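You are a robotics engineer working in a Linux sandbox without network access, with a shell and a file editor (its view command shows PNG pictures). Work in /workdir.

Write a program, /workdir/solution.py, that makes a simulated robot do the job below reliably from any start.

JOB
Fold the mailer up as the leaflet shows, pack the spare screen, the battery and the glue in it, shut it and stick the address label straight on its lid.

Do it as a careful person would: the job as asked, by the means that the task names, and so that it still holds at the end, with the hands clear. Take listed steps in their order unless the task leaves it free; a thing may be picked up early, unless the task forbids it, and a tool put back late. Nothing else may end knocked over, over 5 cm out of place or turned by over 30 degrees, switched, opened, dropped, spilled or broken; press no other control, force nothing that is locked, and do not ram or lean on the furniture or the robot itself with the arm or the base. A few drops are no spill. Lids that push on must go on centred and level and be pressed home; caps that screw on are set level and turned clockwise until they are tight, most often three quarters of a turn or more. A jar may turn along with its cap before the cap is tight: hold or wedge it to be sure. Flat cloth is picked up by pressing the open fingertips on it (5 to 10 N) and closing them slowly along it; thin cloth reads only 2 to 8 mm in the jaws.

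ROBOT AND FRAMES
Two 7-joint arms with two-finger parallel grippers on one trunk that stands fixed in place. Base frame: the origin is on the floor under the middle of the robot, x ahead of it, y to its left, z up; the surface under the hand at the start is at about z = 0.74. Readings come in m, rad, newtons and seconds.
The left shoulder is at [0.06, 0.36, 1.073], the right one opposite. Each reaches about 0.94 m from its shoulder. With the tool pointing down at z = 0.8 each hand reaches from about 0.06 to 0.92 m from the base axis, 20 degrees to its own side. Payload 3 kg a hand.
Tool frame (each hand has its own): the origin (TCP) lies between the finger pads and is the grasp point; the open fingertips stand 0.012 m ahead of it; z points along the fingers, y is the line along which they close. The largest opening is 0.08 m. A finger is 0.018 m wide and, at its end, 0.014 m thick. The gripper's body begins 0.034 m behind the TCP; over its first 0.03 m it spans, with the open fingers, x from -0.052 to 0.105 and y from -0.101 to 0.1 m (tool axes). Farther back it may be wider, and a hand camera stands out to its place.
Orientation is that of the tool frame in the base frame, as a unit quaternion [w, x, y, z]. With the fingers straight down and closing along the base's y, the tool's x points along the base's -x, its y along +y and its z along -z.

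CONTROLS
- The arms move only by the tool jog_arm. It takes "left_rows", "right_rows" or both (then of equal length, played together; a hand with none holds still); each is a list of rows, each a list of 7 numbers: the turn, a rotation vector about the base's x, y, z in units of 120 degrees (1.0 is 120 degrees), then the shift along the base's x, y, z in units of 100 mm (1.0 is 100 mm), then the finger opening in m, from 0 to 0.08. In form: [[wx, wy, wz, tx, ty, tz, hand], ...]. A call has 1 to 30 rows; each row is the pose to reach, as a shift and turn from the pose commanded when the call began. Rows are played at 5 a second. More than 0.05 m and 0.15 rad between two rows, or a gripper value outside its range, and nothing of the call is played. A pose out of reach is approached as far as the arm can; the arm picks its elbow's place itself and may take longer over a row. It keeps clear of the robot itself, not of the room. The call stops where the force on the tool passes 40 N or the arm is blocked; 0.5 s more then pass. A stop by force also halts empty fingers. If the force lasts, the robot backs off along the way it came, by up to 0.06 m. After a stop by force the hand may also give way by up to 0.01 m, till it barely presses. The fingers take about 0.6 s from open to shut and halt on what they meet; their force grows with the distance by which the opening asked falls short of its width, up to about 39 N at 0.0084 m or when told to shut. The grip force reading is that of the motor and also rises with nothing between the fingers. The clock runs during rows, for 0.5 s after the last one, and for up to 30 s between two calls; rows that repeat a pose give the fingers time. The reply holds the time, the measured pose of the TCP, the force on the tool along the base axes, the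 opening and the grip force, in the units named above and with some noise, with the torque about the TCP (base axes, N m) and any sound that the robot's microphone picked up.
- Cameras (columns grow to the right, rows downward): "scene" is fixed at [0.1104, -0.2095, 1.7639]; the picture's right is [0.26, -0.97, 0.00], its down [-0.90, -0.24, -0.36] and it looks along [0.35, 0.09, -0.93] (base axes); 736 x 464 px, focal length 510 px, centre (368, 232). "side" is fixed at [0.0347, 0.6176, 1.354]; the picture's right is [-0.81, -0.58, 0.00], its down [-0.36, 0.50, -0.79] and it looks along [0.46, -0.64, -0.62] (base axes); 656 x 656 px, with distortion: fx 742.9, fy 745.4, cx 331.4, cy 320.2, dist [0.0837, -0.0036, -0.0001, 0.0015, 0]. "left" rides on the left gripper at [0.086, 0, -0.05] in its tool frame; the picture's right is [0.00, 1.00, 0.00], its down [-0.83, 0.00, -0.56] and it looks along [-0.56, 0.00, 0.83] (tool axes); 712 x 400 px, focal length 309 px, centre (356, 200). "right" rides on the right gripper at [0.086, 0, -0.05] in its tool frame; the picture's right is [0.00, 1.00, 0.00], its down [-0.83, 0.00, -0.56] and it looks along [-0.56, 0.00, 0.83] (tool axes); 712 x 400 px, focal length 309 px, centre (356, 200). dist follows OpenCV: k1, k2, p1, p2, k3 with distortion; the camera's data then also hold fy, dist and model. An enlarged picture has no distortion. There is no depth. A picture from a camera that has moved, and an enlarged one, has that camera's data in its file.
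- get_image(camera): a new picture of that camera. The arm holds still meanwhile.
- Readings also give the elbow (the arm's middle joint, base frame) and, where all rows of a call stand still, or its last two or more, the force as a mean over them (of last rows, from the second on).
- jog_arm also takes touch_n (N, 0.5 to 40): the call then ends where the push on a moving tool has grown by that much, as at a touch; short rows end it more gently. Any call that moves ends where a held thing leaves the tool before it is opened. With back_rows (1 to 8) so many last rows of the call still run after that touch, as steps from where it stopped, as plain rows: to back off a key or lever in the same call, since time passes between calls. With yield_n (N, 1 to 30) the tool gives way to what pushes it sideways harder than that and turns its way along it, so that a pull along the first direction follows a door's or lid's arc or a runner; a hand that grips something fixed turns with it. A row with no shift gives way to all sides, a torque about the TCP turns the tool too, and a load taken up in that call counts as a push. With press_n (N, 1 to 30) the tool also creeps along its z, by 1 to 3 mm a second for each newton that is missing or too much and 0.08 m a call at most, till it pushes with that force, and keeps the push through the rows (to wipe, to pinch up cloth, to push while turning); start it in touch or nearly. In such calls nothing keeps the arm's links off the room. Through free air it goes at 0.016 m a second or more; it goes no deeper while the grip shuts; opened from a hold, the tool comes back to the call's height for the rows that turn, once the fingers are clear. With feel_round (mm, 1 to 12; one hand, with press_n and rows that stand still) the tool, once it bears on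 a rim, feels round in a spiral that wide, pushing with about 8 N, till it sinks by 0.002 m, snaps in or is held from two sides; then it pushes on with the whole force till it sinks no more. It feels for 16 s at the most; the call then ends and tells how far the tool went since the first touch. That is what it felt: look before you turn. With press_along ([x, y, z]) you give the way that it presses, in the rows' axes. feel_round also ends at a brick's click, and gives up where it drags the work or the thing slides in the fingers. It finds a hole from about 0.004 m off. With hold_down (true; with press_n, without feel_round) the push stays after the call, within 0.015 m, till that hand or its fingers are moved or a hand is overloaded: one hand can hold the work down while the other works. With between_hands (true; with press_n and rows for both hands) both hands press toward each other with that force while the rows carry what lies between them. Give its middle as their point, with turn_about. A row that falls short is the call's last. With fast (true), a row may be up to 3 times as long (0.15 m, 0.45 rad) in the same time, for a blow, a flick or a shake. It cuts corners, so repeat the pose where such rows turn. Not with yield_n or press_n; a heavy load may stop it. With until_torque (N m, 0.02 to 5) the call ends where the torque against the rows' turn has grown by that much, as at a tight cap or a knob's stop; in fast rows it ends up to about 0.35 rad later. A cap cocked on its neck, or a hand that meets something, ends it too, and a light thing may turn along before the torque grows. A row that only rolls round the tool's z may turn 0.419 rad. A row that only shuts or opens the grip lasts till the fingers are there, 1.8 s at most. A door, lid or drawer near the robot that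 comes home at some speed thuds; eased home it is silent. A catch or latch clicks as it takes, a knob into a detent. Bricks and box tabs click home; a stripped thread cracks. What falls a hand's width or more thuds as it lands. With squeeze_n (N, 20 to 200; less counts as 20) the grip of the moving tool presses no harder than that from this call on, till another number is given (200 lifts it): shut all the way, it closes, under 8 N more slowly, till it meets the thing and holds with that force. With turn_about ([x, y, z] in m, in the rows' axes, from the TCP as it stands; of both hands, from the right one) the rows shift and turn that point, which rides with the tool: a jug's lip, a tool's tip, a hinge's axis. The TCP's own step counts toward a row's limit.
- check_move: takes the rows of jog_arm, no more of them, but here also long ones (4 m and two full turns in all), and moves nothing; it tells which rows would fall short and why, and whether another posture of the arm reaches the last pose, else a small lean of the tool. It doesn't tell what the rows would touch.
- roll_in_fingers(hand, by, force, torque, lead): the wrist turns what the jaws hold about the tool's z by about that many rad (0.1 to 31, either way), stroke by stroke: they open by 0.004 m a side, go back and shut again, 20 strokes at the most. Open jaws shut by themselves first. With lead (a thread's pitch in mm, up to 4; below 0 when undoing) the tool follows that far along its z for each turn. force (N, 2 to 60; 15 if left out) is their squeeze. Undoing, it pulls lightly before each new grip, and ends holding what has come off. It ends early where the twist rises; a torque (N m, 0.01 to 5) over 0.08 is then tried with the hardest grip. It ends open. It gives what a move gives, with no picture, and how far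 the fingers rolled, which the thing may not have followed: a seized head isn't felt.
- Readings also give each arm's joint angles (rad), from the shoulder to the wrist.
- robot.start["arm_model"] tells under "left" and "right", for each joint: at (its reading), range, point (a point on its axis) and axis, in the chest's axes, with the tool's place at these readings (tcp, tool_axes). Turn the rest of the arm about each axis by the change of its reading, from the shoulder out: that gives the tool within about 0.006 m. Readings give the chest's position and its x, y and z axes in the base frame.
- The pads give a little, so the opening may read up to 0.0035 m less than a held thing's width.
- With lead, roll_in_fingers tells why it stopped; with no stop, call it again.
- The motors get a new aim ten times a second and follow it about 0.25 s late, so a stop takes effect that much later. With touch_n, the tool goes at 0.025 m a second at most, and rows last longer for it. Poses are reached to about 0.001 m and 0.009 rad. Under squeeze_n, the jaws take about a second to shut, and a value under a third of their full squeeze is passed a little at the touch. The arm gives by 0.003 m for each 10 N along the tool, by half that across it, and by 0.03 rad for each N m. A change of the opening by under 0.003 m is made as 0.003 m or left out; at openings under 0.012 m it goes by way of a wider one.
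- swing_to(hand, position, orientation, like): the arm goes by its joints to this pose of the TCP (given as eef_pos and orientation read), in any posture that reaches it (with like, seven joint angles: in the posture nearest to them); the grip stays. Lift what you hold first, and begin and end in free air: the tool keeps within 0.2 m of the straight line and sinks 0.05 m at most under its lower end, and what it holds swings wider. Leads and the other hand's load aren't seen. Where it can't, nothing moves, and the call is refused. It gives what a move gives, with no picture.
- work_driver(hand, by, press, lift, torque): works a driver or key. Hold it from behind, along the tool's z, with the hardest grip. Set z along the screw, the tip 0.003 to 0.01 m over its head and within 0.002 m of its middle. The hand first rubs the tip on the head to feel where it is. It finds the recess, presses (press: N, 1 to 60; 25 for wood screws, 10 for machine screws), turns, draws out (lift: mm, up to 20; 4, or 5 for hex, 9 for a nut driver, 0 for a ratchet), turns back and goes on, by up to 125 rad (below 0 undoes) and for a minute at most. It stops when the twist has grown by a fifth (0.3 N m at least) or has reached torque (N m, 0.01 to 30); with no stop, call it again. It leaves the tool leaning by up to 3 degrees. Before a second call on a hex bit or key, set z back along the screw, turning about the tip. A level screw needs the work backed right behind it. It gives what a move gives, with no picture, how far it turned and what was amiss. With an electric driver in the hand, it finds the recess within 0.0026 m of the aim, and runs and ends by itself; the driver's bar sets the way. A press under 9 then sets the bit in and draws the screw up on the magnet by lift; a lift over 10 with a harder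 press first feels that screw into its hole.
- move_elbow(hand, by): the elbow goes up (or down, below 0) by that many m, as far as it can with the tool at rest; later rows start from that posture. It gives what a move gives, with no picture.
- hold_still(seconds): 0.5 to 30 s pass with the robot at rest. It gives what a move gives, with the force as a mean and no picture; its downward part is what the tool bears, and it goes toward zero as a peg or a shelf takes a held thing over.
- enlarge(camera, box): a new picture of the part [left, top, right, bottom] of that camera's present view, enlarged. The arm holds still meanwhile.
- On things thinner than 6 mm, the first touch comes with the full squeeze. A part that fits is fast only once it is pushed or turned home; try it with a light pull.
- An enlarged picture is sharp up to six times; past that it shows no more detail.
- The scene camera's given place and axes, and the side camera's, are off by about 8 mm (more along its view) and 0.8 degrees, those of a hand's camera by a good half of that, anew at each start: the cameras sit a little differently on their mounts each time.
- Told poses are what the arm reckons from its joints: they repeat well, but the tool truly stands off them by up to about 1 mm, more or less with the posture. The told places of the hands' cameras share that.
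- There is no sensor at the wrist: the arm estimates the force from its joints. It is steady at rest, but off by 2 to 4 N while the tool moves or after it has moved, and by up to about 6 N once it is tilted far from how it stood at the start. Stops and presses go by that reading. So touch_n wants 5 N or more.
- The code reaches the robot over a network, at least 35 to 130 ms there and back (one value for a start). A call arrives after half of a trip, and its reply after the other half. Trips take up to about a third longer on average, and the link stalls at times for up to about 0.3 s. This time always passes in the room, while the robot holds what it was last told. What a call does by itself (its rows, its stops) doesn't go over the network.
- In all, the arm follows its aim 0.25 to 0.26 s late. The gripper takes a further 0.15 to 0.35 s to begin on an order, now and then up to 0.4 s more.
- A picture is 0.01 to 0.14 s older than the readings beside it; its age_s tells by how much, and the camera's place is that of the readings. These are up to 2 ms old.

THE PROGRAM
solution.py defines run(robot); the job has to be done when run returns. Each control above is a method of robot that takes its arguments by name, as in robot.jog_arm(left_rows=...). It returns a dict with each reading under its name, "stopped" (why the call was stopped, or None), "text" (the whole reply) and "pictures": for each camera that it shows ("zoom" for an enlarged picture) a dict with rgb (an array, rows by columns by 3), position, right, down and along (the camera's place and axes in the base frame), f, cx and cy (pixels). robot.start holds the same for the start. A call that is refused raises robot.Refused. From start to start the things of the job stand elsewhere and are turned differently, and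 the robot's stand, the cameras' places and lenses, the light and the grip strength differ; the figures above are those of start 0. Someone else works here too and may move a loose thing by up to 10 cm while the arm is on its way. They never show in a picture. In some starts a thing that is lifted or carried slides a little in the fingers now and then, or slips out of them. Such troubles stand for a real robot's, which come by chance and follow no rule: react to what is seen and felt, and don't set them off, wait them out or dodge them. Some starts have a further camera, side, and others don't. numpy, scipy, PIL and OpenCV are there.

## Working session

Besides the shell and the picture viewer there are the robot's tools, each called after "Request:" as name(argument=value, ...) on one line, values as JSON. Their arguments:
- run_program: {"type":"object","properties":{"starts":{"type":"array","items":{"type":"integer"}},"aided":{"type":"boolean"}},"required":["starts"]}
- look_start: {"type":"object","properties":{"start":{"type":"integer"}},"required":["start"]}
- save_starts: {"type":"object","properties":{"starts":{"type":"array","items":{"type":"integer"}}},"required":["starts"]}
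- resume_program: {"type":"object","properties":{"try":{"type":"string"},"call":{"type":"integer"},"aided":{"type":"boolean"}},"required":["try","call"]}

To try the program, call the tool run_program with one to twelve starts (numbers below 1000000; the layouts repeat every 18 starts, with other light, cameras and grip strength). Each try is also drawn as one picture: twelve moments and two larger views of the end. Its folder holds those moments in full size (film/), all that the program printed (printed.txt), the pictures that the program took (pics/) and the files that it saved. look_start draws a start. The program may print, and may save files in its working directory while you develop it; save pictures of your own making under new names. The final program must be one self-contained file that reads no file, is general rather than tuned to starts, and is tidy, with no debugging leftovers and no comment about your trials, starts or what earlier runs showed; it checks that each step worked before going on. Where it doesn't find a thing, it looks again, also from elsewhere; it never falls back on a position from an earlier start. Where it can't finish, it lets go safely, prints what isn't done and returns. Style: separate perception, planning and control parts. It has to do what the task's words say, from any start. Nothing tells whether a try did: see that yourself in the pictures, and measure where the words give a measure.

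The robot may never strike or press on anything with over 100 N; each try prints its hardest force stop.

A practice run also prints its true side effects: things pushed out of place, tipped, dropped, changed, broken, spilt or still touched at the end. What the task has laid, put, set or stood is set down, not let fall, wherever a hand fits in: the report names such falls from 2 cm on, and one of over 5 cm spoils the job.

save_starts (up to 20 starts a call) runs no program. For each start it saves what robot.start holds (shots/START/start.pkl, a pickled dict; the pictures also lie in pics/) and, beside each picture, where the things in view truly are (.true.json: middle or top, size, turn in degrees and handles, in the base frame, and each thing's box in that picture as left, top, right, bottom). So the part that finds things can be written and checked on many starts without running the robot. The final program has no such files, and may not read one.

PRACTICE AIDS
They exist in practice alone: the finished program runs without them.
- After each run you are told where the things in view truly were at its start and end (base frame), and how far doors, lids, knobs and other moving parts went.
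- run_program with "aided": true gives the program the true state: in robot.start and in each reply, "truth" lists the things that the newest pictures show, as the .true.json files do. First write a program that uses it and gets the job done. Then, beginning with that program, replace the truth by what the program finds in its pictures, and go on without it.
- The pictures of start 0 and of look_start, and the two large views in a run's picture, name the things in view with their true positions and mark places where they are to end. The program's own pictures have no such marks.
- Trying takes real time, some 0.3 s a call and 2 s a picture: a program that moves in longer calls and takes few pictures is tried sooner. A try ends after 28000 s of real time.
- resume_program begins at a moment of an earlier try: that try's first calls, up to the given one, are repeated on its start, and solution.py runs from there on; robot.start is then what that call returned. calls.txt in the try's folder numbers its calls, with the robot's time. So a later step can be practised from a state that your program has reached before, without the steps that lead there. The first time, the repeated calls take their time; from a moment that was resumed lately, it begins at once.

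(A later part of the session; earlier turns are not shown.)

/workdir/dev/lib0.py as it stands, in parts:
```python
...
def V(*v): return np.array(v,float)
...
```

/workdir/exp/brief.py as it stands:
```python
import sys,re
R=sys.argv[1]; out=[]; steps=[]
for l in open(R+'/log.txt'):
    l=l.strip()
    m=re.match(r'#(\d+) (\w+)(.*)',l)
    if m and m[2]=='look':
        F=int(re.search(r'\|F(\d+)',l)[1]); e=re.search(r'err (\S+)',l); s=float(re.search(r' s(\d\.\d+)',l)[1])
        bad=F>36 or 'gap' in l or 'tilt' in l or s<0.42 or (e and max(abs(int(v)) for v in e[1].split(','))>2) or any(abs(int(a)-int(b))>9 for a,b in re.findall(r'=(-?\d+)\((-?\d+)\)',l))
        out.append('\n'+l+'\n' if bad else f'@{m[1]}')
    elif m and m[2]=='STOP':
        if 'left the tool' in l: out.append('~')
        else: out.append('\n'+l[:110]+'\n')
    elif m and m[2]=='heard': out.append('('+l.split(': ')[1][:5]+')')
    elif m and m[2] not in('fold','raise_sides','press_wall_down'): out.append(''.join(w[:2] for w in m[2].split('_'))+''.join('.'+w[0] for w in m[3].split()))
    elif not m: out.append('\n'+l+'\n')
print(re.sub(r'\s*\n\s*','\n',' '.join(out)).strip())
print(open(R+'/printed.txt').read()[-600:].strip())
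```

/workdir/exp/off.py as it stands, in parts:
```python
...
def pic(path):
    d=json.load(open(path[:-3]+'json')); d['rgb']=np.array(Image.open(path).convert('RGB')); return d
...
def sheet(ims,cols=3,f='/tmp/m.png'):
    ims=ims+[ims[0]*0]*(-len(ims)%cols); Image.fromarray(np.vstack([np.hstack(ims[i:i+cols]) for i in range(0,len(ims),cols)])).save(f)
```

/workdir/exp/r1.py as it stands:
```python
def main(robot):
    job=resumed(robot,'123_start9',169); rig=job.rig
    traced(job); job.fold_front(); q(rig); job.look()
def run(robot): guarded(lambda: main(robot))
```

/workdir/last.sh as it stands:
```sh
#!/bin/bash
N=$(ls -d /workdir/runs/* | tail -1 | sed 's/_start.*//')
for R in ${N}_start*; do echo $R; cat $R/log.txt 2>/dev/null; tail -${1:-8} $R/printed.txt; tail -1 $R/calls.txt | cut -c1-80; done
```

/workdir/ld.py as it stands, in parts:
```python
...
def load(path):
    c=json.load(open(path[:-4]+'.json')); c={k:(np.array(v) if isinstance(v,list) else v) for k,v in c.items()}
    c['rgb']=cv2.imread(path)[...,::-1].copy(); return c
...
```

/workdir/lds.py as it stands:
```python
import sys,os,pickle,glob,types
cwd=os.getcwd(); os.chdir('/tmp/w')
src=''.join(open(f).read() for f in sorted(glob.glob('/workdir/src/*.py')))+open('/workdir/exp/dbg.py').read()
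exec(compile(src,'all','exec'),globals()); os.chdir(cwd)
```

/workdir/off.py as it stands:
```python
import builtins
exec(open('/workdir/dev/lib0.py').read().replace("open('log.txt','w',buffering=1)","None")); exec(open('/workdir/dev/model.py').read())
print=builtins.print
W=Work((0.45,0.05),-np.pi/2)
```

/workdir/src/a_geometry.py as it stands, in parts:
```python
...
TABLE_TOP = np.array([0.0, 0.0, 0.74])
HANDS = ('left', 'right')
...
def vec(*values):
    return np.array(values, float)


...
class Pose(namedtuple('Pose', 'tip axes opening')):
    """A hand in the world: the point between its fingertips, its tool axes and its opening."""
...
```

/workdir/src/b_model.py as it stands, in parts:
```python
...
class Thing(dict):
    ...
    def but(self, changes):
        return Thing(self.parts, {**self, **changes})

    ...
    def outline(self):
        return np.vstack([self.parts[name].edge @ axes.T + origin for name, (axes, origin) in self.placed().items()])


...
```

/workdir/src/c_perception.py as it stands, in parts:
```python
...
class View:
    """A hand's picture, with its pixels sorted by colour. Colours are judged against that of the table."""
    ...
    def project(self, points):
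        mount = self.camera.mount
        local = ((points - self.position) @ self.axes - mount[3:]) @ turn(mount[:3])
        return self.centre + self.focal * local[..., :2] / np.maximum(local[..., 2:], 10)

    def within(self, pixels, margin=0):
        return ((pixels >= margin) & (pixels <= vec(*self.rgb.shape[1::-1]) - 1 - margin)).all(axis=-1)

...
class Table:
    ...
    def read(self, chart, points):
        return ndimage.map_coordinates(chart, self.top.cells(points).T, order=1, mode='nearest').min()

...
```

Request:
resume_program(try="123_start9", call=169, aided=true)

```text
start 9: the program ran to its end; ended at 378 s after 31 calls; force stops 1, the hardest at 40 N; side effects: none; picture: runs/126_start9/film.png
truly, at the start (base frame, m): mailer middle [0.473, -0.015, 0.741], turned 127.0 degrees; spare screen middle [0.601, 0.174, 0.748], turned -12.0 degrees; mailer inside top [0.47, -0.018, 0.743], turned 127.0 degrees; battery middle [0.47, 0.315, 0.748], turned 137.0 degrees; glue middle [0.648, 0.372, 0.749], turned -92.0 degrees; address label middle [0.606, -0.382, 0.815], turned -84.0 degrees; mailer left outer wall middle [0.547, -0.112, 0.741], turned to -0.0 degrees (shut 90.0, open 0.0); mailer left wall top middle [0.569, -0.14, 0.741], turned to -0.0 degrees (shut 90.0, open 0.0); mailer left back ear middle [0.474, -0.149, 0.741], turned to 0.0 degrees (shut 90.0, open 0.0); mailer left inner wall middle [0.59, -0.168, 0.741], turned to -0.0 degrees (shut 90.0, open 0.0); mailer left front ear middle [0.601, -0.051, 0.741], turned to -0.0 degrees (shut 90.0, open 0.0); mailer back wall middle [0.408, -0.065, 0.741], turned to -0.0 degrees (shut 90.0, open 0.0); mailer front wall middle [0.538, 0.034, 0.741],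 turned to 0.0 degrees (shut 90.0, open 0.0); mailer left lid wing middle [0.407, -0.193, 0.741], turned to 0.0 degrees (shut 90.0, open 0.0); mailer lid middle [0.345, -0.113, 0.741], turned to -0.0 degrees (shut 90.0, open 0.0); mailer right back ear middle [0.345, 0.021, 0.741], turned to 0.0 degrees (shut 90.0, open 0.0)
truly, at the end (base frame, m): mailer middle [0.501, 0.189, 0.744], turned 13.0 degrees; spare screen middle [0.762, 0.3, 0.748], turned 0.0 degrees; mailer inside top [0.5, 0.193, 0.746], turned 13.0 degrees; battery middle [0.462, 0.58, 0.748], turned 180.0 degrees; glue middle [0.701, 0.56, 0.749], turned 0.0 degrees; address label middle [0.606, -0.382, 0.815], turned -84.0 degrees; mailer tuck flap middle [0.485, 0.233, 0.932], turned to 12.8 degrees (shut 90.0, open 0.0); mailer lid middle [0.486, 0.239, 0.857], turned to 1.9 degrees (shut 90.0, open 0.0); mailer left lid wing middle [0.388, 0.216, 0.853], turned to 0.1 degrees (shut 90.0, open 0.0); mailer right lid wing middle [0.584, 0.262, 0.859], turned to 0.1 degrees (shut 90.0, open 0.0); mailer back wall middle [0.489, 0.238, 0.777], turned to 87.3 degrees (shut 90.0, open 0.0); mailer left back ear middle [0.385, 0.221, 0.772], turned to -20.8 degrees (shut 90.0, open 0.0); mailer right back ear middle [0.589, 0.269, 0.778], turned to -20.8 degrees (shut 90.0, open 0.0); mailer leaflet middle [0.864, -0.149, 0.873], turned -81.0 degrees; mailer right front ear middle [0.62, 0.145, 0.77], turned to 0.4 degrees (shut 90.0, open 0.0); mailer front wall middle [0.517, 0.119, 0.768], turned to 46.7 degrees (shut 90.0, open 0.0)
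truly, parts that move: mailer left outer wall turns from 90 (shut) to 0 (open) degrees: -0 at the start, -3.1 to 3.1 on the way, 1.7 at the end; mailer left wall top turns from 90 (shut) to 0 (open) degrees: -0 at the start, -6.3 to 10.3 on the way, 0.2 at the end; mailer left back ear turns from 90 (shut) to 0 (open) degrees: 0 at the start, -41.3 to 0.3 on the way, -20.8 at the end; mailer left inner wall turns from 90 (shut) to 0 (open) degrees: -0 at the start, -6.4 to 3.8 on the way, -0 at the end; mailer left front ear turns from 90 (shut) to 0 (open) degrees: -0 at the start, -0.1 to 0.1 on the way, -0 at the end; mailer back wall turns from 90 (shut) to 0 (open) degrees: -0 at the start, -0 to 151.4 on the way, 87.3 at the end; mailer front wall turns from 90 (shut) to 0 (open) degrees: 0 at the start, 0 to 83.8 on the way, 46.7 at the end; mailer left lid wing turns from 90 (shut) to 0 (open) degrees: 0 at the start, 0 to 0.1 on the way, 0.1 at the end
```

```bash
cd /workdir && ./last.sh 3 | sed 's/  */ /g' | cut -c1-220
```

```text
/workdir/runs/126_start9
#170 fold_front
#171 l[186. 0. 10.] r[ -0. -131. 4.] box[-1. -0. 1.]y-1t0 Lbe=-21 B=91 F=17 
#172 l[186. 0. -3.] le[-1. -1. 8.]F[-0. 1. 26.]o60.0g0 box[-2. -0. 4.]y-1t1 Lbe=-21 B=91 Ltop=-4 Liw=-5 F=17 
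#173 r[ 0. -19. 37.] le[-2. 2. 8.]F[-4. 10. 29.]o59.5g0 re[ 5. -11. 2.]F[ 9. -24. 5.]o59.5g0 box[-10. 30. 40.]y7t16 Lbe=-21 B=90 Low=3 Ltop=8 Liw=4 F=78 
#173 press_wall_down right front
#174 r[ 0. -12. 27.] le[-2. 3. 8.]F[-4. 10. 29.]o59.2g0 re[ 6. -13. 5.]F[ 13. -26. 9.]o60.1g1 box[-10. 35. 34.]y9t14 Lbe=-21 B=90 Low=3 Ltop=10 F=78 
#176 r[ 0. -8. 22.] le[-2. 3. 8.]F[-5. 10. 29.]o59.1g0 re[ 8. -13. 6.]F[ 13. -25. 11.]o60.7g4 box[-10. 39. 29.]y10t12 Lbe=-21 B=90 Low=3 Ltop=9 F=78 
#178 r[ -0. -74. 52.] le[-3. 2. 7.]F[-8. 8. 24.]o60.0g0 box[-14. 53. 15.]y14t3 Lbe=-21 B=87 Low=-3 Ltop=-4 Liw=-5 F=47 
#179 l[186. 0. 62.] r[ -0. -74. 112.] box[-12. 54. 4.]y14t2 T=13 LID=2 Lbe=-21 Low=2 F=47 
 l[-126. -23. 207. 299. -9. -14. 91.] r[ 52. 46. 21. 207. 8. 50. -90.]
#180 l[186. 0. 280.] r[ -0. -74. 280.] box[-12. 54. 4.]y14t2 T=13 LID=2 Lbe=-21 F=47 
#183 l[-106. 203. 300.] r[-106. -153. 300.] box[-12. 54. 4.]y14t2 T=13 LID=2 B=87 Rbe=-21 Row=3 
#186 l[114. 197. 300.] r[ 114. -147. 300.] box[-12. 54. 4.]y14t2 T=13 LID=2 Lbe=-21 B=87 Rbe=-21 F=47 
#189 l[-56. 201. 360.] r[-156. -154. 360.] box[-12. 54. 4.]y14t2 T=13 LID=2 B=87 Rbe=-21 Row=3 
#192 l[164. 196. 360.] r[ 64. -149. 360.] box[-12. 54. 4.]y14t2 T=13 LID=2 Lbe=-21 B=87 Low=2 F=47 
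#195 l[-156. 204. 360.] r[ -56. -151. 360.] box[-12. 54. 4.]y14t2 T=13 LID=2 Rbe=-21 F=47 Row=3 
#198 l[ 64. 199. 360.] r[ 164. -146. 360.] box[-12. 54. 4.]y14t2 T=13 LID=2 Lbe=-21 B=87 Rbe=-21 F=47 
TROUBLE the mailer is not to be seen
200 377.6 s get_image
```

```bash
cd /workdir && cat >> exp/off.py <<'E'
def views_at(folder,lo,hi,cams):
    out=[]
    for f in sorted(glob.glob(folder+'/pics/*.png')):
        n,h=os.path.basename(f)[:-4].split('_')
        if h in HANDS and lo<=int(n)<=hi:
            p=pic(f); A=np.c_[p['right'],p['down'],p['along']]@np.linalg.inv(np.c_[(0,1,0),(-.83,0,-.56),(-.56,0,.83)])
            tip=(np.array(p['position'])-TABLE_TOP)*1000-A@vec(86,0,-62); out.append(View(p,cams[h],Pose(tip,A,80)))
    return out
def overlay(v,m,c=(255,0,0)):
    im=v.rgb.copy()
    for p in v.project(m.outline()).round().astype(int):
        if v.within(p): im[p[1],p[0]]=c
    return im
def case(folder,n):
    st=pickle.load(open(f'{folder}/state{n}.pkl','rb')); before,choices,T,t=pickle.load(open(f'{folder}/truth{n}.pkl','rb'))
    return st,before,choices,T,t
E
cat > /tmp/a.py <<'E'
exec(open('/workdir/exp/off.py').read())
f='/workdir/runs/123_start12'; st,before,choices,T,t=case(f,185); V=views_at(f,176,185,st['cameras']); print(len(V))
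m,s=_track(before,V,choices); print(s,{k:round(v) for k,v in m.items() if abs(v)>3})
ims=[overlay(v,m)[40:330,150:560] for v in V]
f='/workdir/runs/126_start9'; st=pickle.load(open('/workdir/runs/123_start9/state169.pkl','rb')); V=views_at(f,0,18,st['cameras']); print(len(V))
b=st['mailer'].but({'front':90,'left front ear':-20,'right front ear':-20}); ch=[[{'front':a} for a in (90,*range(0,111,5))],[{f'{s} front ear':-a for s in HANDS} for a in (20,40,0)]]
m,s=_track(b,V,ch); print(s,{k:round(v) for k,v in m.items() if abs(v)>3})
sheet(ims+[overlay(v,m)[40:330,150:560] for v in V[:4]],4)
E
python3 /tmp/a.py
```

```text
0Traceback (most recent call last):
  File "/tmp/a.py", line 3, in <module>
    m,s=_track(before,V,choices); print(s,{k:round(v) for k,v in m.items() if abs(v)>3})
        ~~~~~~^^^^^^^^^^^^^^^^^^
  File "all", line 474, in track
  File "all", line 433, in refine
  File "all", line 429, in misfit
ValueError: need at least one array to concatenate
```

View /tmp/m.png

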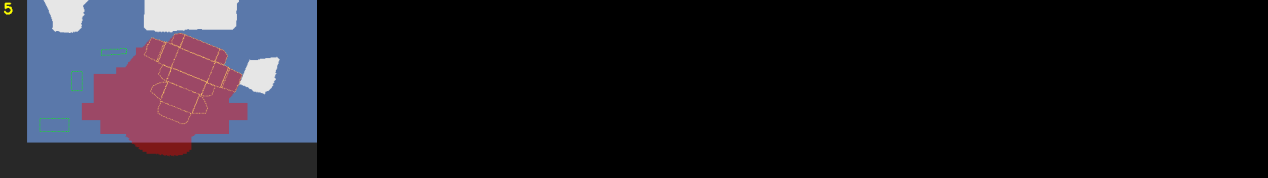

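```bash
cd /workdir; wc -l src/*.py exp/*.py; ls; ls runs | tail -15; cat mk.sh res.sh last.sh brief.sh
```

```text
  113 src/a_geometry.py
  114 src/b_model.py
  325 src/c_perception.py
  161 src/d1_layout.py
  216 src/d2_poses.py
  111 src/e_rig.py
  537 src/f_job.py
   17 exp/brief.py
  115 exp/dbg.py
    6 exp/dbg0.py
   46 exp/off.py
   23 exp/plans.py
    4 exp/r1.py
   15 exp/slide.py
    5 exp/survey.py
    8 exp/t1.py
   12 exp/t2.py
 1828 total
__pycache__
brief.sh
cls.py
col.py
dev
exp
geo.py
last.sh
lay
ld.py
lds.py
mk.sh
mont.py
off.py
pics
rect.py
res.sh
runs
shots
solution.py
src
start0
survey.py
t1.py
t2.py
tab.py
top.py
117_start14
118_start14
119_start14
120_start14
121_start1
121_start12
121_start5
122_start12
123_start12
123_start13
123_start5
123_start9
124_start13
125_start13
126_start9
#!/bin/bash
cd /workdir; cat src/*.py "$@" > solution.py; python3 -m py_compile solution.py
#!/bin/bash
# res.sh folder n 'python statements'
cd /workdir; cat > exp/r1.py <<EOT
def main(robot):
    job=resumed(robot,'$1',$2); rig=job.rig
    ${3:-job.fold(); job.finish()}
def run(robot): guarded(lambda: main(robot))
EOT
./mk.sh exp/dbg.py exp/r1.py
#!/bin/bash
N=$(ls -d /workdir/runs/* | tail -1 | sed 's/_start.*//')
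for R in ${N}_start*; do echo $R; cat $R/log.txt 2>/dev/null; tail -${1:-8} $R/printed.txt; tail -1 $R/calls.txt | cut -c1-80; done
#!/bin/bash
# compact logs of the newest batch
N=$(ls -d /workdir/runs/* | tail -1 | sed 's/_start.*//')
for R in /workdir/runs/${1:-$(basename $N)}_start*; do echo "== $(basename $R)"; python3 /workdir/exp/brief.py $R; done
```

```bash
cd /workdir; cat src/a_geometry.py src/b_model.py src/c_perception.py
```

```text
"""Folds a mailer from its flat blank, packs it, shuts it and sticks the address label on its lid.

Lengths are in mm and angles in degrees. The world frame is the robot's base frame, raised to the table top.
The mailer's frame lies in the middle of its floor, with x toward its right wall and y toward its back wall.
"""
import contextlib
import itertools
from collections import namedtuple

import cv2
import numpy as np
from scipy import ndimage, stats
from scipy.spatial.transform import Rotation

# ======================================================================================================
# Geometry
# ======================================================================================================

EX, EY, EZ = np.eye(3)
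TABLE_TOP = np.array([0.0, 0.0, 0.74])
HANDS = ('left', 'right')
OTHER = {'left': 'right', 'right': 'left'}
SIGN = {'left': -1, 'right': 1}


class Trouble(Exception):
    """A step has gone wrong."""


def vec(*values):
    return np.array(values, float)


def sin(angle):
    return np.sin(np.radians(angle))


def cos(angle):
    return np.cos(np.radians(angle))


def norm(v):
    return float(np.linalg.norm(v))


def unit(v):
    return np.asarray(v, float) / norm(v)


def wrap(angle, period=360):
    return (angle + period / 2) % period - period / 2


def turn(axis, angle=1.0):
    """The rotation by angle * |axis| about axis."""
    return cv2.Rodrigues(np.radians(angle * np.asarray(axis, float)))[0]


def turn_between(a, b):
    """The rotation vector that takes the axes a to the axes b."""
    return np.degrees(Rotation.from_matrix(b @ a.T).as_rotvec())


def heading(angle):
    return vec(cos(angle), sin(angle), 0)


def lean(toward, angle):
    return EZ * cos(angle) + unit(toward) * sin(angle)


def rectangle(x0, x1, y0, y1):
    return [(x0, y0), (x1, y0), (x1, y1), (x0, y1)]


class Pose(namedtuple('Pose', 'tip axes opening')):
    """A hand in the world: the point between its fingertips, its tool axes and its opening."""

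    def moved(self, shift):
        return self._replace(tip=self.tip + shift)

    def opened(self, opening):
        return self._replace(opening=opening)


class Frame:
    """An upright frame on the table. Mirrored in x, it lets one routine serve either side of the mailer."""

    def __init__(self, x=0.0, y=0.0, yaw=0.0, mirror=1):
        self.origin, self.yaw = vec(x, y, 0), yaw
        self.axes = turn(EZ, yaw) @ np.diag([mirror, 1.0, 1.0])

    def side(self, hand):
        return Frame(*self.origin[:2], self.yaw, SIGN[hand])

    def point(self, p):
        return np.asarray(p, float) @ self.axes.T + self.origin

    def local(self, p):
        return (np.asarray(p, float) - self.origin) @ self.axes

    def pose(self, tip, up, camera, opening):
        """up leads from the fingertips to the wrist, camera to the side on which the hand's camera rides."""
        z = -self.axes @ unit(up)
        x = self.axes @ camera
        x = unit(x - z * (x @ z))
        return Pose(self.point(tip), np.c_[x, np.cross(z, x), z], opening)

    def shift(self, pose, *by):
        return pose.moved(self.axes @ vec(*by))


WORLD = Frame()


# ======================================================================================================
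# Models of the things
# ======================================================================================================

class Part:
    """An upright prism. A panel of the mailer also hangs from a parent, by a crease through a point along an axis."""

    def __init__(self, corners, height, parent=None, crease=None, axis=None):
        self.corners, self.height = np.array(corners, float), height
        self.parent, self.crease, self.axis = parent, crease, axis
        points, tangents = [], []
        for a, b in zip(self.corners, np.roll(self.corners, -1, axis=0)):
            count = int(norm(b - a) / 6) + 1
            points += [a + (b - a) * (k + 0.5) / count for k in range(count)]
            tangents += [unit(b - a)] * count
        self.edge, self.tangent = np.pad(points, ((0, 0), (0, 1))), np.pad(tangents, ((0, 0), (0, 1)))
        self.solid = np.array([(x, y, z) for z in (0, height) for x, y in self.corners])


CARD = 3.0


def blank_panels():
    def panel(corners, parent, crease, axis, flip=(1, 1)):
        return Part(np.array(corners) * flip, CARD, parent, vec(*crease, CARD / 2), vec(*axis, 0))

    panels = {
        'floor': Part(rectangle(-88, 88, -49, 49), CARD),
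        'front': panel(rectangle(-86.5, 86.5, -113, -49), 'floor', (0, -49), (-1, 0)),
        'back': panel(rectangle(-86.5, 86.5, 49, 114), 'floor', (0, 49), (1, 0)),
        'lid': panel(rectangle(-78.5, 78.5, 114, 208.5), 'back', (0, 114), (1, 0)),
        'tuck': panel([(-73, 208.5), (73, 208.5), (73, 248), (67, 261), (52, 267.5), (-52, 267.5), (-67, 261),
                       (-73, 248)], 'lid', (0, 208.5), (1, 0))}
    ear = [(85, 52.6), (126, 52.6), (130, 57), (130, 97), (106, 112), (85, 113)]
    lining = [(160.1, -47), (222.5, -43), (222.5, -9.5), (225.5, -9.5), (225.5, 9.5), (222.5, 9.5), (222.5, 43),
              (160.1, 47)]
    wing = [(77, 118), (90, 120), (105, 129), (120, 142), (134, 158), (134, 184), (77, 204)]
    for side, s in SIGN.items():
        for name, corners, parent, x, flip_y in (
                ('wall', rectangle(88.4, 153.1, -50.5, 50.5), 'floor', 88.4, 1),
                ('rim', rectangle(153.1, 160.1, -47.5, 47.5), side + ' wall', 153.1, 1),
                ('lining', lining, side + ' rim', 160.1, 1),
                ('front ear', ear, 'front', 85, -1),
                ('back ear', ear, 'back', 85, 1),
                ('wing', wing, 'lid', 77, 1)):
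            panels[f'{side} {name}'] = panel(corners, parent, (x * s, 0), (0, -s), (s, flip_y))
    return panels


class Thing(dict):
    """Where a thing lies: its x, y, yaw and perhaps z, and the angles of its creases under the panels' names."""

    def __init__(self, parts, state):
        super().__init__({name: 0.0 for name, part in parts.items() if part.parent}, **state)
        self.parts = parts

    def but(self, changes):
        return Thing(self.parts, {**self, **changes})

    def at(self, frame):
        return self.but(dict(x=frame.origin[0], y=frame.origin[1], yaw=frame.yaw))

    @property
    def frame(self):
        return Frame(self['x'], self['y'], self['yaw'])

    def placed(self):
        """The axes and the origin of every part, in the world."""
        places = {}
        for name, part in self.parts.items():
            if part.parent is None:
                places[name] = turn(EZ, self['yaw']), vec(self['x'], self['y'], self.get('z', 0))
            else:
                axes, origin = places[part.parent]
                folded = axes @ turn(part.axis, self[name])
                places[name] = folded, origin + (axes - folded) @ part.crease
        return places

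    def spot(self, name, *point):
        axes, origin = self.placed()[name]
        return axes @ vec(*point) + origin

    def solids(self):
        return [self.parts[name].solid @ axes.T + origin for name, (axes, origin) in self.placed().items()]

    def outline(self):
        return np.vstack([self.parts[name].edge @ axes.T + origin for name, (axes, origin) in self.placed().items()])


def block(length, width, height, y=0.0):
    return {'body': Part(rectangle(-length / 2, length / 2, y - width / 2, y + width / 2), height)}


def fingers(hand):
    """The corners of two solids that amply hold the fingers of a hand."""
    corners = np.array([(x, hand.opening / 2 + y, z) for x in (-14, 14) for y, z in ((-4, 4), (19, 4), (-4, -46), (34, -46))])
    return [hand.tip + (corners * (1, side, 1)) @ hand.axes.T for side in (1, -1)]


def side_angles(side, wall, rim, lining):
    return {side + ' wall': wall, side + ' rim': rim, side + ' lining': lining}


# A side wall is locked, or it has sprung back from there, or it has hardly been lifted.
SIDE_STATES = ((90, 90, 90), (43, 25, 45), (70, 60, 60), (20, 15, 35), (2, 5, 20))
PANELS = blank_panels()
BLANK = Thing(PANELS, dict(x=0.0, y=0.0, yaw=0.0))
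ITEM_SIZES = {'spare screen': (132, 58, 16), 'battery': (85, 48, 16), 'glue': (115, 24, 18)}
ITEM_COLOURS = {'spare screen': 'orange', 'battery': 'blue', 'glue': 'white'}
LABEL = block(60, 85, 0)
FEEDER_HEIGHT = 75
FEEDER = block(120, 118, FEEDER_HEIGHT, y=40)


# ======================================================================================================
# Perception
# ======================================================================================================

def chroma(rgb):
    """How red against blue, how green against both and how bright each pixel is, in logarithms."""
    red, green, blue = np.log(cv2.GaussianBlur(rgb.astype(np.float32), (0, 0), 0.8) + 4).transpose(2, 0, 1)
    return np.dstack([red - blue, green - (red + blue) / 2, green])


def sample(image, pixels):
    flat = pixels.reshape(-1, pixels.shape[-2], 2).astype(np.float32)
    return cv2.remap(image.astype(np.float32), flat, None, cv2.INTER_LINEAR).reshape(pixels.shape[:-1])


def fill_hull(canvas, pixels):
    return cv2.fillConvexPoly(canvas, cv2.convexHull(np.round(pixels * 8).astype(np.int32)), 1, shift=3)


class Camera:
    """What is learnt of a camera: how it is turned and shifted on its mount, and how it shows the table."""

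    def __init__(self):
        self.mount = np.zeros(6)
        self.table_colour = None


class View:
    """A hand's picture, with its pixels sorted by colour. Colours are judged against that of the table."""

    def __init__(self, picture, camera, hand):
        self.camera, self.rgb = camera, picture['rgb']
        self.position = (np.array(picture['position']) - TABLE_TOP) * 1000
        self.axes = np.c_[picture['right'], picture['down'], picture['along']]
        self.focal, self.centre = picture['f'], vec(picture['cx'], picture['cy']) - 0.5
        colour = chroma(self.rgb)
        if camera.table_colour is None:
            camera.table_colour = self.commonest_colour(colour)
        red, green, bright = (colour - camera.table_colour).transpose(2, 0, 1)
        table = (red > -0.17) & (red < 0.13 + 0.3 * np.minimum(bright, 0)) & (abs(green) < 0.05)
        masks = {'table': table,
                 'card': (red > 0.5) & (red < 1.05) & (green > 0.015) & (bright > -1.2),
                 'orange': (red > 0.8) & (green < 0.015),
                 'blue': red < -0.19,
                 'white': (abs(red - 0.3) < 0.17) & (bright > 0.2),
                 'dark': (red > -0.1) & (red < 0.45) & (bright < -0.35) & ~table,
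                 'any': True}
        self.clear = self.cover(fingers(hand)) == 0
        self.masks = {name: mask & self.clear for name, mask in masks.items()}
        self.warmth = self.rgb[..., 0] - np.exp(camera.table_colour[0]) * self.rgb[..., 2]
        self.evidence = cv2.resize(self.masks['card'].astype(np.float32) - self.masks['table'], None, fx=0.5, fy=0.5,
                                   interpolation=cv2.INTER_AREA)

    def contrast(self, colour):
        """A level that falls at the edge of a thing of that colour, and what lies inside and outside that edge."""
        masks = self.masks
        if colour == 'paper':
            return self.rgb[..., 2], masks['white'], ~masks['white'] & self.clear
        inside = masks['card'] if colour == 'card' else ~masks['table'] & ~masks['card'] & self.clear
        return self.warmth * (-1 if colour == 'blue' else 1), inside, masks['table']

    def commonest_colour(self, colour):
        grid = np.array(list(itertools.product(np.arange(400, 750, 8), np.arange(-550, 550, 8), [0])))
        pixels = np.round(self.project(grid)).astype(int)
        pixels = pixels[self.within(pixels)]
        seen = colour[pixels[:, 1], pixels[:, 0]]
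        counts, bins = np.histogram(seen[:, 0], np.arange(-1.2, 0.1, 0.04))
        peak = bins[np.convolve(counts, [1, 2, 3, 2, 1], 'same').argmax()] + 0.02
        return np.median(seen[abs(seen[:, 0] - peak) < 0.15], axis=0)

    def project(self, points):
        mount = self.camera.mount
        local = ((points - self.position) @ self.axes - mount[3:]) @ turn(mount[:3])
        return self.centre + self.focal * local[..., :2] / np.maximum(local[..., 2:], 10)

    def within(self, pixels, margin=0):
        return ((pixels >= margin) & (pixels <= vec(*self.rgb.shape[1::-1]) - 1 - margin)).all(axis=-1)

    def cover(self, solids, scale=1.0):
        """The pixels that convex solids cover."""
        canvas = np.zeros([int(n * scale) for n in self.rgb.shape[:2]], np.uint8)
        for corners in solids:
            fill_hull(canvas, (self.project(corners) + 0.5) * scale - 0.5)
        return canvas


class TopView:
    """The views laid over one another, as seen from straight above on a level plane."""
    CELL = 3.0
    CORNER = vec(100, -850)
    SHAPE = (320, 570)

    def __init__(self, views, height=0.0):
        self.points = np.dstack([*(np.indices(self.SHAPE) * self.CELL + self.CORNER[:, None, None]),
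                                 np.full(self.SHAPE, height)])
        self.views = [(view, view.project(self.points)) for view in views]

    def seen(self, colour):
        """1 where any view shows that colour."""
        return np.max([sample(view.masks[colour], pixels) for view, pixels in self.views], axis=0)

    def cells(self, points):
        return (np.asarray(points)[..., :2] - self.CORNER) / self.CELL

    def draw(self, thing, canvas, cells):
        for corners in thing.solids():
            fill_hull(canvas, cells(corners)[:, ::-1])
        return canvas

    def match(self, parts, inside, around, yaws, allowed=None):
        """The place at which a shape covers the most of `inside` and has the most of `around` round it."""
        reach = max(norm(corner) for part in parts.values() for corner in part.corners)
        half = int(reach / self.CELL) + 7
        best = (-np.inf, None)
        for yaw in yaws:
            shape = self.draw(Thing(parts, dict(x=0, y=0, yaw=yaw)), np.zeros((2 * half + 1,) * 2, np.uint8),
                              lambda points: points[:, :2] / self.CELL + half)
            distance = ndimage.distance_transform_edt(1 - shape)
            ring = (distance > 1.5) & (distance < 5)
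            score = sum(cv2.filter2D(image, -1, (kernel / kernel.sum()).astype(np.float32), borderType=0)
                        for image, kernel in ((inside, shape), (around, ring))) / 2
            if allowed is not None:
                score[~allowed] = -np.inf
            cell = np.unravel_index(score.argmax(), score.shape)
            if score[cell] > best[0]:
                best = (score[cell], Thing(parts, dict(zip(('x', 'y', 'yaw'), (*self.points[cell][:2], yaw)))))
        return best


class Edges:
    """Points on the outline of a thing in a view, and where the picture has its edge near each of them."""

    def __init__(self, thing, view, colour, reach):
        self.view = view
        places = thing.placed()
        names = np.concatenate([[name] * len(part.edge) for name, part in thing.parts.items()] * 2)
        local = np.vstack([part.edge for part in thing.parts.values()] * 2)
        rise = np.concatenate([[part.height] * len(part.edge) for part in thing.parts.values()] * 2)[:, None] * EZ
        tangent = np.vstack([part.tangent * way for way in (1, -1) for part in thing.parts.values()])
        self.names = names
        low, high, ahead = (self.pixels(places, points) for points in (local, local + rise, local + tangent))
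        normal = (ahead - low) @ np.array([[0, -1], [1, 0]])
        normal /= np.linalg.norm(normal, axis=1, keepdims=True) + 1e-9
        upper = ((high - low) * normal).sum(axis=1, keepdims=True) > 0
        local, pixels = local + rise * upper, np.where(upper, high, low)
        covered = sample(view.cover(thing.solids(), 2.0), (self.across(pixels, normal, vec(1.3, 2.5, 4)) + 0.25) * 2)
        keep = (covered.max(axis=1) < 0.4) & view.within(pixels, 4)
        self.expected = int(keep.sum())
        offset, found = self.search(pixels[keep], normal[keep], colour, reach) if self.expected else ([], [])
        keep = np.flatnonzero(keep)[found]
        self.names, self.local, self.normal = names[keep], local[keep], normal[keep]
        self.target = pixels[keep] + normal[keep] * np.array(offset)[found, None]

    def pixels(self, places, local):
        points = np.zeros_like(local)
        for name, (axes, origin) in places.items():
            mine = self.names == name
            points[mine] = local[mine] @ axes.T + origin
        return self.view.project(points)

    @staticmethod
    def across(pixels, normal, offsets):
        return pixels[:, None] + normal[:, None] * offsets[:, None]

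    def search(self, pixels, normal, colour, reach):
        """Finds, along each normal, the step from the thing's colour to that of its ground."""
        offsets = np.arange(-reach - 3, reach + 3.1, 0.5)
        line = self.across(pixels, normal, offsets)
        level, inner, outer = (sample(image, line) for image in self.view.contrast(colour))
        fall = (level[:, 4:-8] - level[:, 8:-4]) * (inner[:, :-12] + inner[:, 3:-9] > 0.9) * (outer[:, 12:] > 0.5)
        best = (fall / (1 + (offsets[6:-6] / reach) ** 2)).argmax(axis=1)
        rows = np.arange(len(best))
        window = level[rows[:, None], best[:, None] + np.arange(13)]
        slope = np.maximum(window[:, :-1] - window[:, 1:], 0) ** 2 + 1e-9
        offset = offsets[best] + 0.25 + 0.5 * (slope @ np.arange(12)) / slope.sum(axis=1)
        return offset, fall[rows, best] > 4

    def misfit(self, places):
        return ((self.pixels(places, self.local) - self.target) * self.normal).sum(axis=1)


def refine(thing, views, doubt, colour='card', cameras=(), reaches=(10, 6, 3, 3)):
    """Fits the outline of a thing to the views.

    doubt names the unknowns of the thing and tells how far off each may be. The mounts of the given cameras
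    are fitted along with them. Returns the thing and the share of its outline that the pictures bear out.
    """
    keys = list(doubt)
    spread = vec(*doubt.values(), *[0.4, 0.4, 0.4, 4, 4, 4] * len(cameras))
    prior = vec(*[thing[key] for key in keys], *[0] * (6 * len(cameras)))
    values = np.concatenate([prior[:len(keys)], *[camera.mount for camera in cameras]])

    def apply(values):
        for camera, mount in zip(cameras, values[len(keys):].reshape(-1, 6)):
            camera.mount = mount.copy()
        return thing.but(dict(zip(keys, values)))

    def misfit(values):
        places = apply(values).placed()
        return np.concatenate([found.misfit(places) for found in edges])

    for reach in reaches:
        edges = [Edges(apply(values), view, colour, reach) for view in views]
        error = misfit(values)
        slopes = np.array([(misfit(values + step) - error) / 0.01 for step in np.eye(len(values)) * 0.01]).T
        change = np.zeros(len(values))
        for _ in range(6):
            weights = 1 / (1 + ((error + slopes @ change) / (reach / 5)) ** 2) / (reach / 3) ** 2
            change = np.linalg.solve((slopes.T * weights) @ slopes + np.diag(spread ** -2),
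                                     (prior - values) / spread ** 2 - (slopes.T * weights) @ error)
        values = values + change
    share = (abs(misfit(values)) < 1.5).sum() / max(1, sum(found.expected for found in edges))
    return apply(values), share


def find_blank(views):
    top = TopView(views, CARD)
    card, table = top.seen('card'), top.seen('table')
    score, blank = top.match(PANELS, card - table, table - card, range(-180, 180, 4))
    return blank if score > 0.6 else None


def track(mailer, views, choices):
    """Finds the mailer again. Each of the choices lists the ways in which some of its creases may now stand."""
    unsure = {name for options in choices for option in options for name in option}

    def merit(guess):
        solids = guess.solids()
        return (sum((view.cover(solids, 0.5) * view.evidence).sum() for view in views)
                - 0.2 * sum(abs(guess[name] - mailer[name]) for name in unsure))

    best = mailer
    for steps in ((32, 16, 8, 4), (8, 4)):
        for step in steps:
            while True:
                near = max([best] + [best.but({key: best[key] + way * step * scale}) for way in (1, -1)
                                     for key, scale in (('x', 1), ('y', 1), ('yaw', 0.4))], key=merit)
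                if near is best:
                    break
                best = near
        for options in choices:
            best = max([best, *map(best.but, options)], key=merit)
    doubt = {name: 4 if name in unsure else 1.5 for name, part in PANELS.items()
             if part.parent and (name in unsure or abs(best[name]) > 3)}
    return refine(best, views, dict(doubt, x=10, y=10, yaw=3), reaches=(8, 5, 3, 3))


def find_item(name, views, near=None):
    """Finds one of the things to be packed, anywhere on the table or within 150 mm of a place."""
    length, width, height = ITEM_SIZES[name]
    colour, top = ITEM_COLOURS[name], TopView(views, height)
    own, table = top.seen(colour), top.seen('table')
    allowed = None if near is None else np.linalg.norm(top.points[..., :2] - near[:2], axis=2) < 150
    other = np.maximum(top.seen('card'), table * (1 - own / 2))
    score, item = top.match(block(length, width, height), own - other, other - own, range(0, 180, 6), allowed)
    if score < 0.4:
        return None
    return refine(item, views, dict(x=6, y=6, yaw=5), colour, reaches=(6, 4, 3))[0]


def find_label(views):
    """Finds the label on its feeder. Its free end points along the -y of its frame."""
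    top = TopView(views, FEEDER_HEIGHT)
    white, dark, table = top.seen('white'), top.seen('dark'), top.seen('table')
    allowed = ndimage.uniform_filter(table, 80) > 0.4
    score, label = top.match(LABEL, white - table, dark - white, range(0, 180, 6), allowed)
    if score < 0.4:
        return None

    def darkness_behind(guess):
        points = guess.frame.point([(x, y, 0) for x in range(-45, 46, 9) for y in range(52, 90, 6)])
        return sample(dark - table, top.cells(points)[None, :, ::-1]).mean()

    label = max((label.but({'z': FEEDER_HEIGHT, 'yaw': label['yaw'] - half}) for half in (0, 180)), key=darkness_behind)
    return refine(label, views, dict(x=6, y=6, yaw=5), 'paper', reaches=(6, 4, 3))[0]


class Table:
    """The front and left edges of the table, and the fixed things that stand on it."""

    def __init__(self, views, loose, feeder):
        self.top = top = TopView(views)
        covered = self.distance_from(loose) < 15
        bare = ndimage.binary_opening(top.seen('table') > 0.5, iterations=2)
        patches, _ = ndimage.label(bare | covered)
        bare &= patches == np.bincount(patches[patches > 0]).argmax()
        x, y = top.points[..., 0], top.points[..., 1]
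        front = self.edge(x, y, bare & (abs(y) < 450), covered)
        left = self.edge(-y.T[::-1], x.T[::-1], (bare & (front > 20) & (front < 350)).T[::-1], covered.T[::-1])
        self.inward = np.minimum(front, left[::-1].T)
        blocked = ndimage.binary_opening((self.inward > 15) & ~bare & ~covered & (top.seen('any') > 0.5), iterations=4)
        self.free = self.signed_distance(blocked | (self.distance_from([feeder]) < 0))

    @staticmethod
    def edge(depth, along, bare, covered):
        """How far each cell lies behind the line at which the bare table begins, going down the columns."""
        columns = np.flatnonzero(bare.any(axis=0))
        first = bare[:, columns].argmax(axis=0)
        plain = ~covered[np.maximum(first - 3, 0), columns]
        cells = first[plain], columns[plain]
        slope, offset = stats.siegelslopes(depth[cells], along[cells])
        return depth - offset - slope * along

    def signed_distance(self, mask):
        return (ndimage.distance_transform_edt(~mask) - ndimage.distance_transform_edt(mask)) * self.top.CELL

    def distance_from(self, things):
        """A chart of the distance from the things."""
        canvas = np.zeros(self.top.SHAPE, np.uint8)
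        for thing in things:
            self.top.draw(thing, canvas, self.top.cells)
        return self.signed_distance(canvas > 0)

    def read(self, chart, points):
        return ndimage.map_coordinates(chart, self.top.cells(points).T, order=1, mode='nearest').min()

    def room(self, points):
        """The least distance of the points from a fixed thing."""
        return self.read(self.free, points)

    def support(self, points):
        """The least distance by which the points lie inside the table's edge."""
        return self.read(self.inward, points)
```

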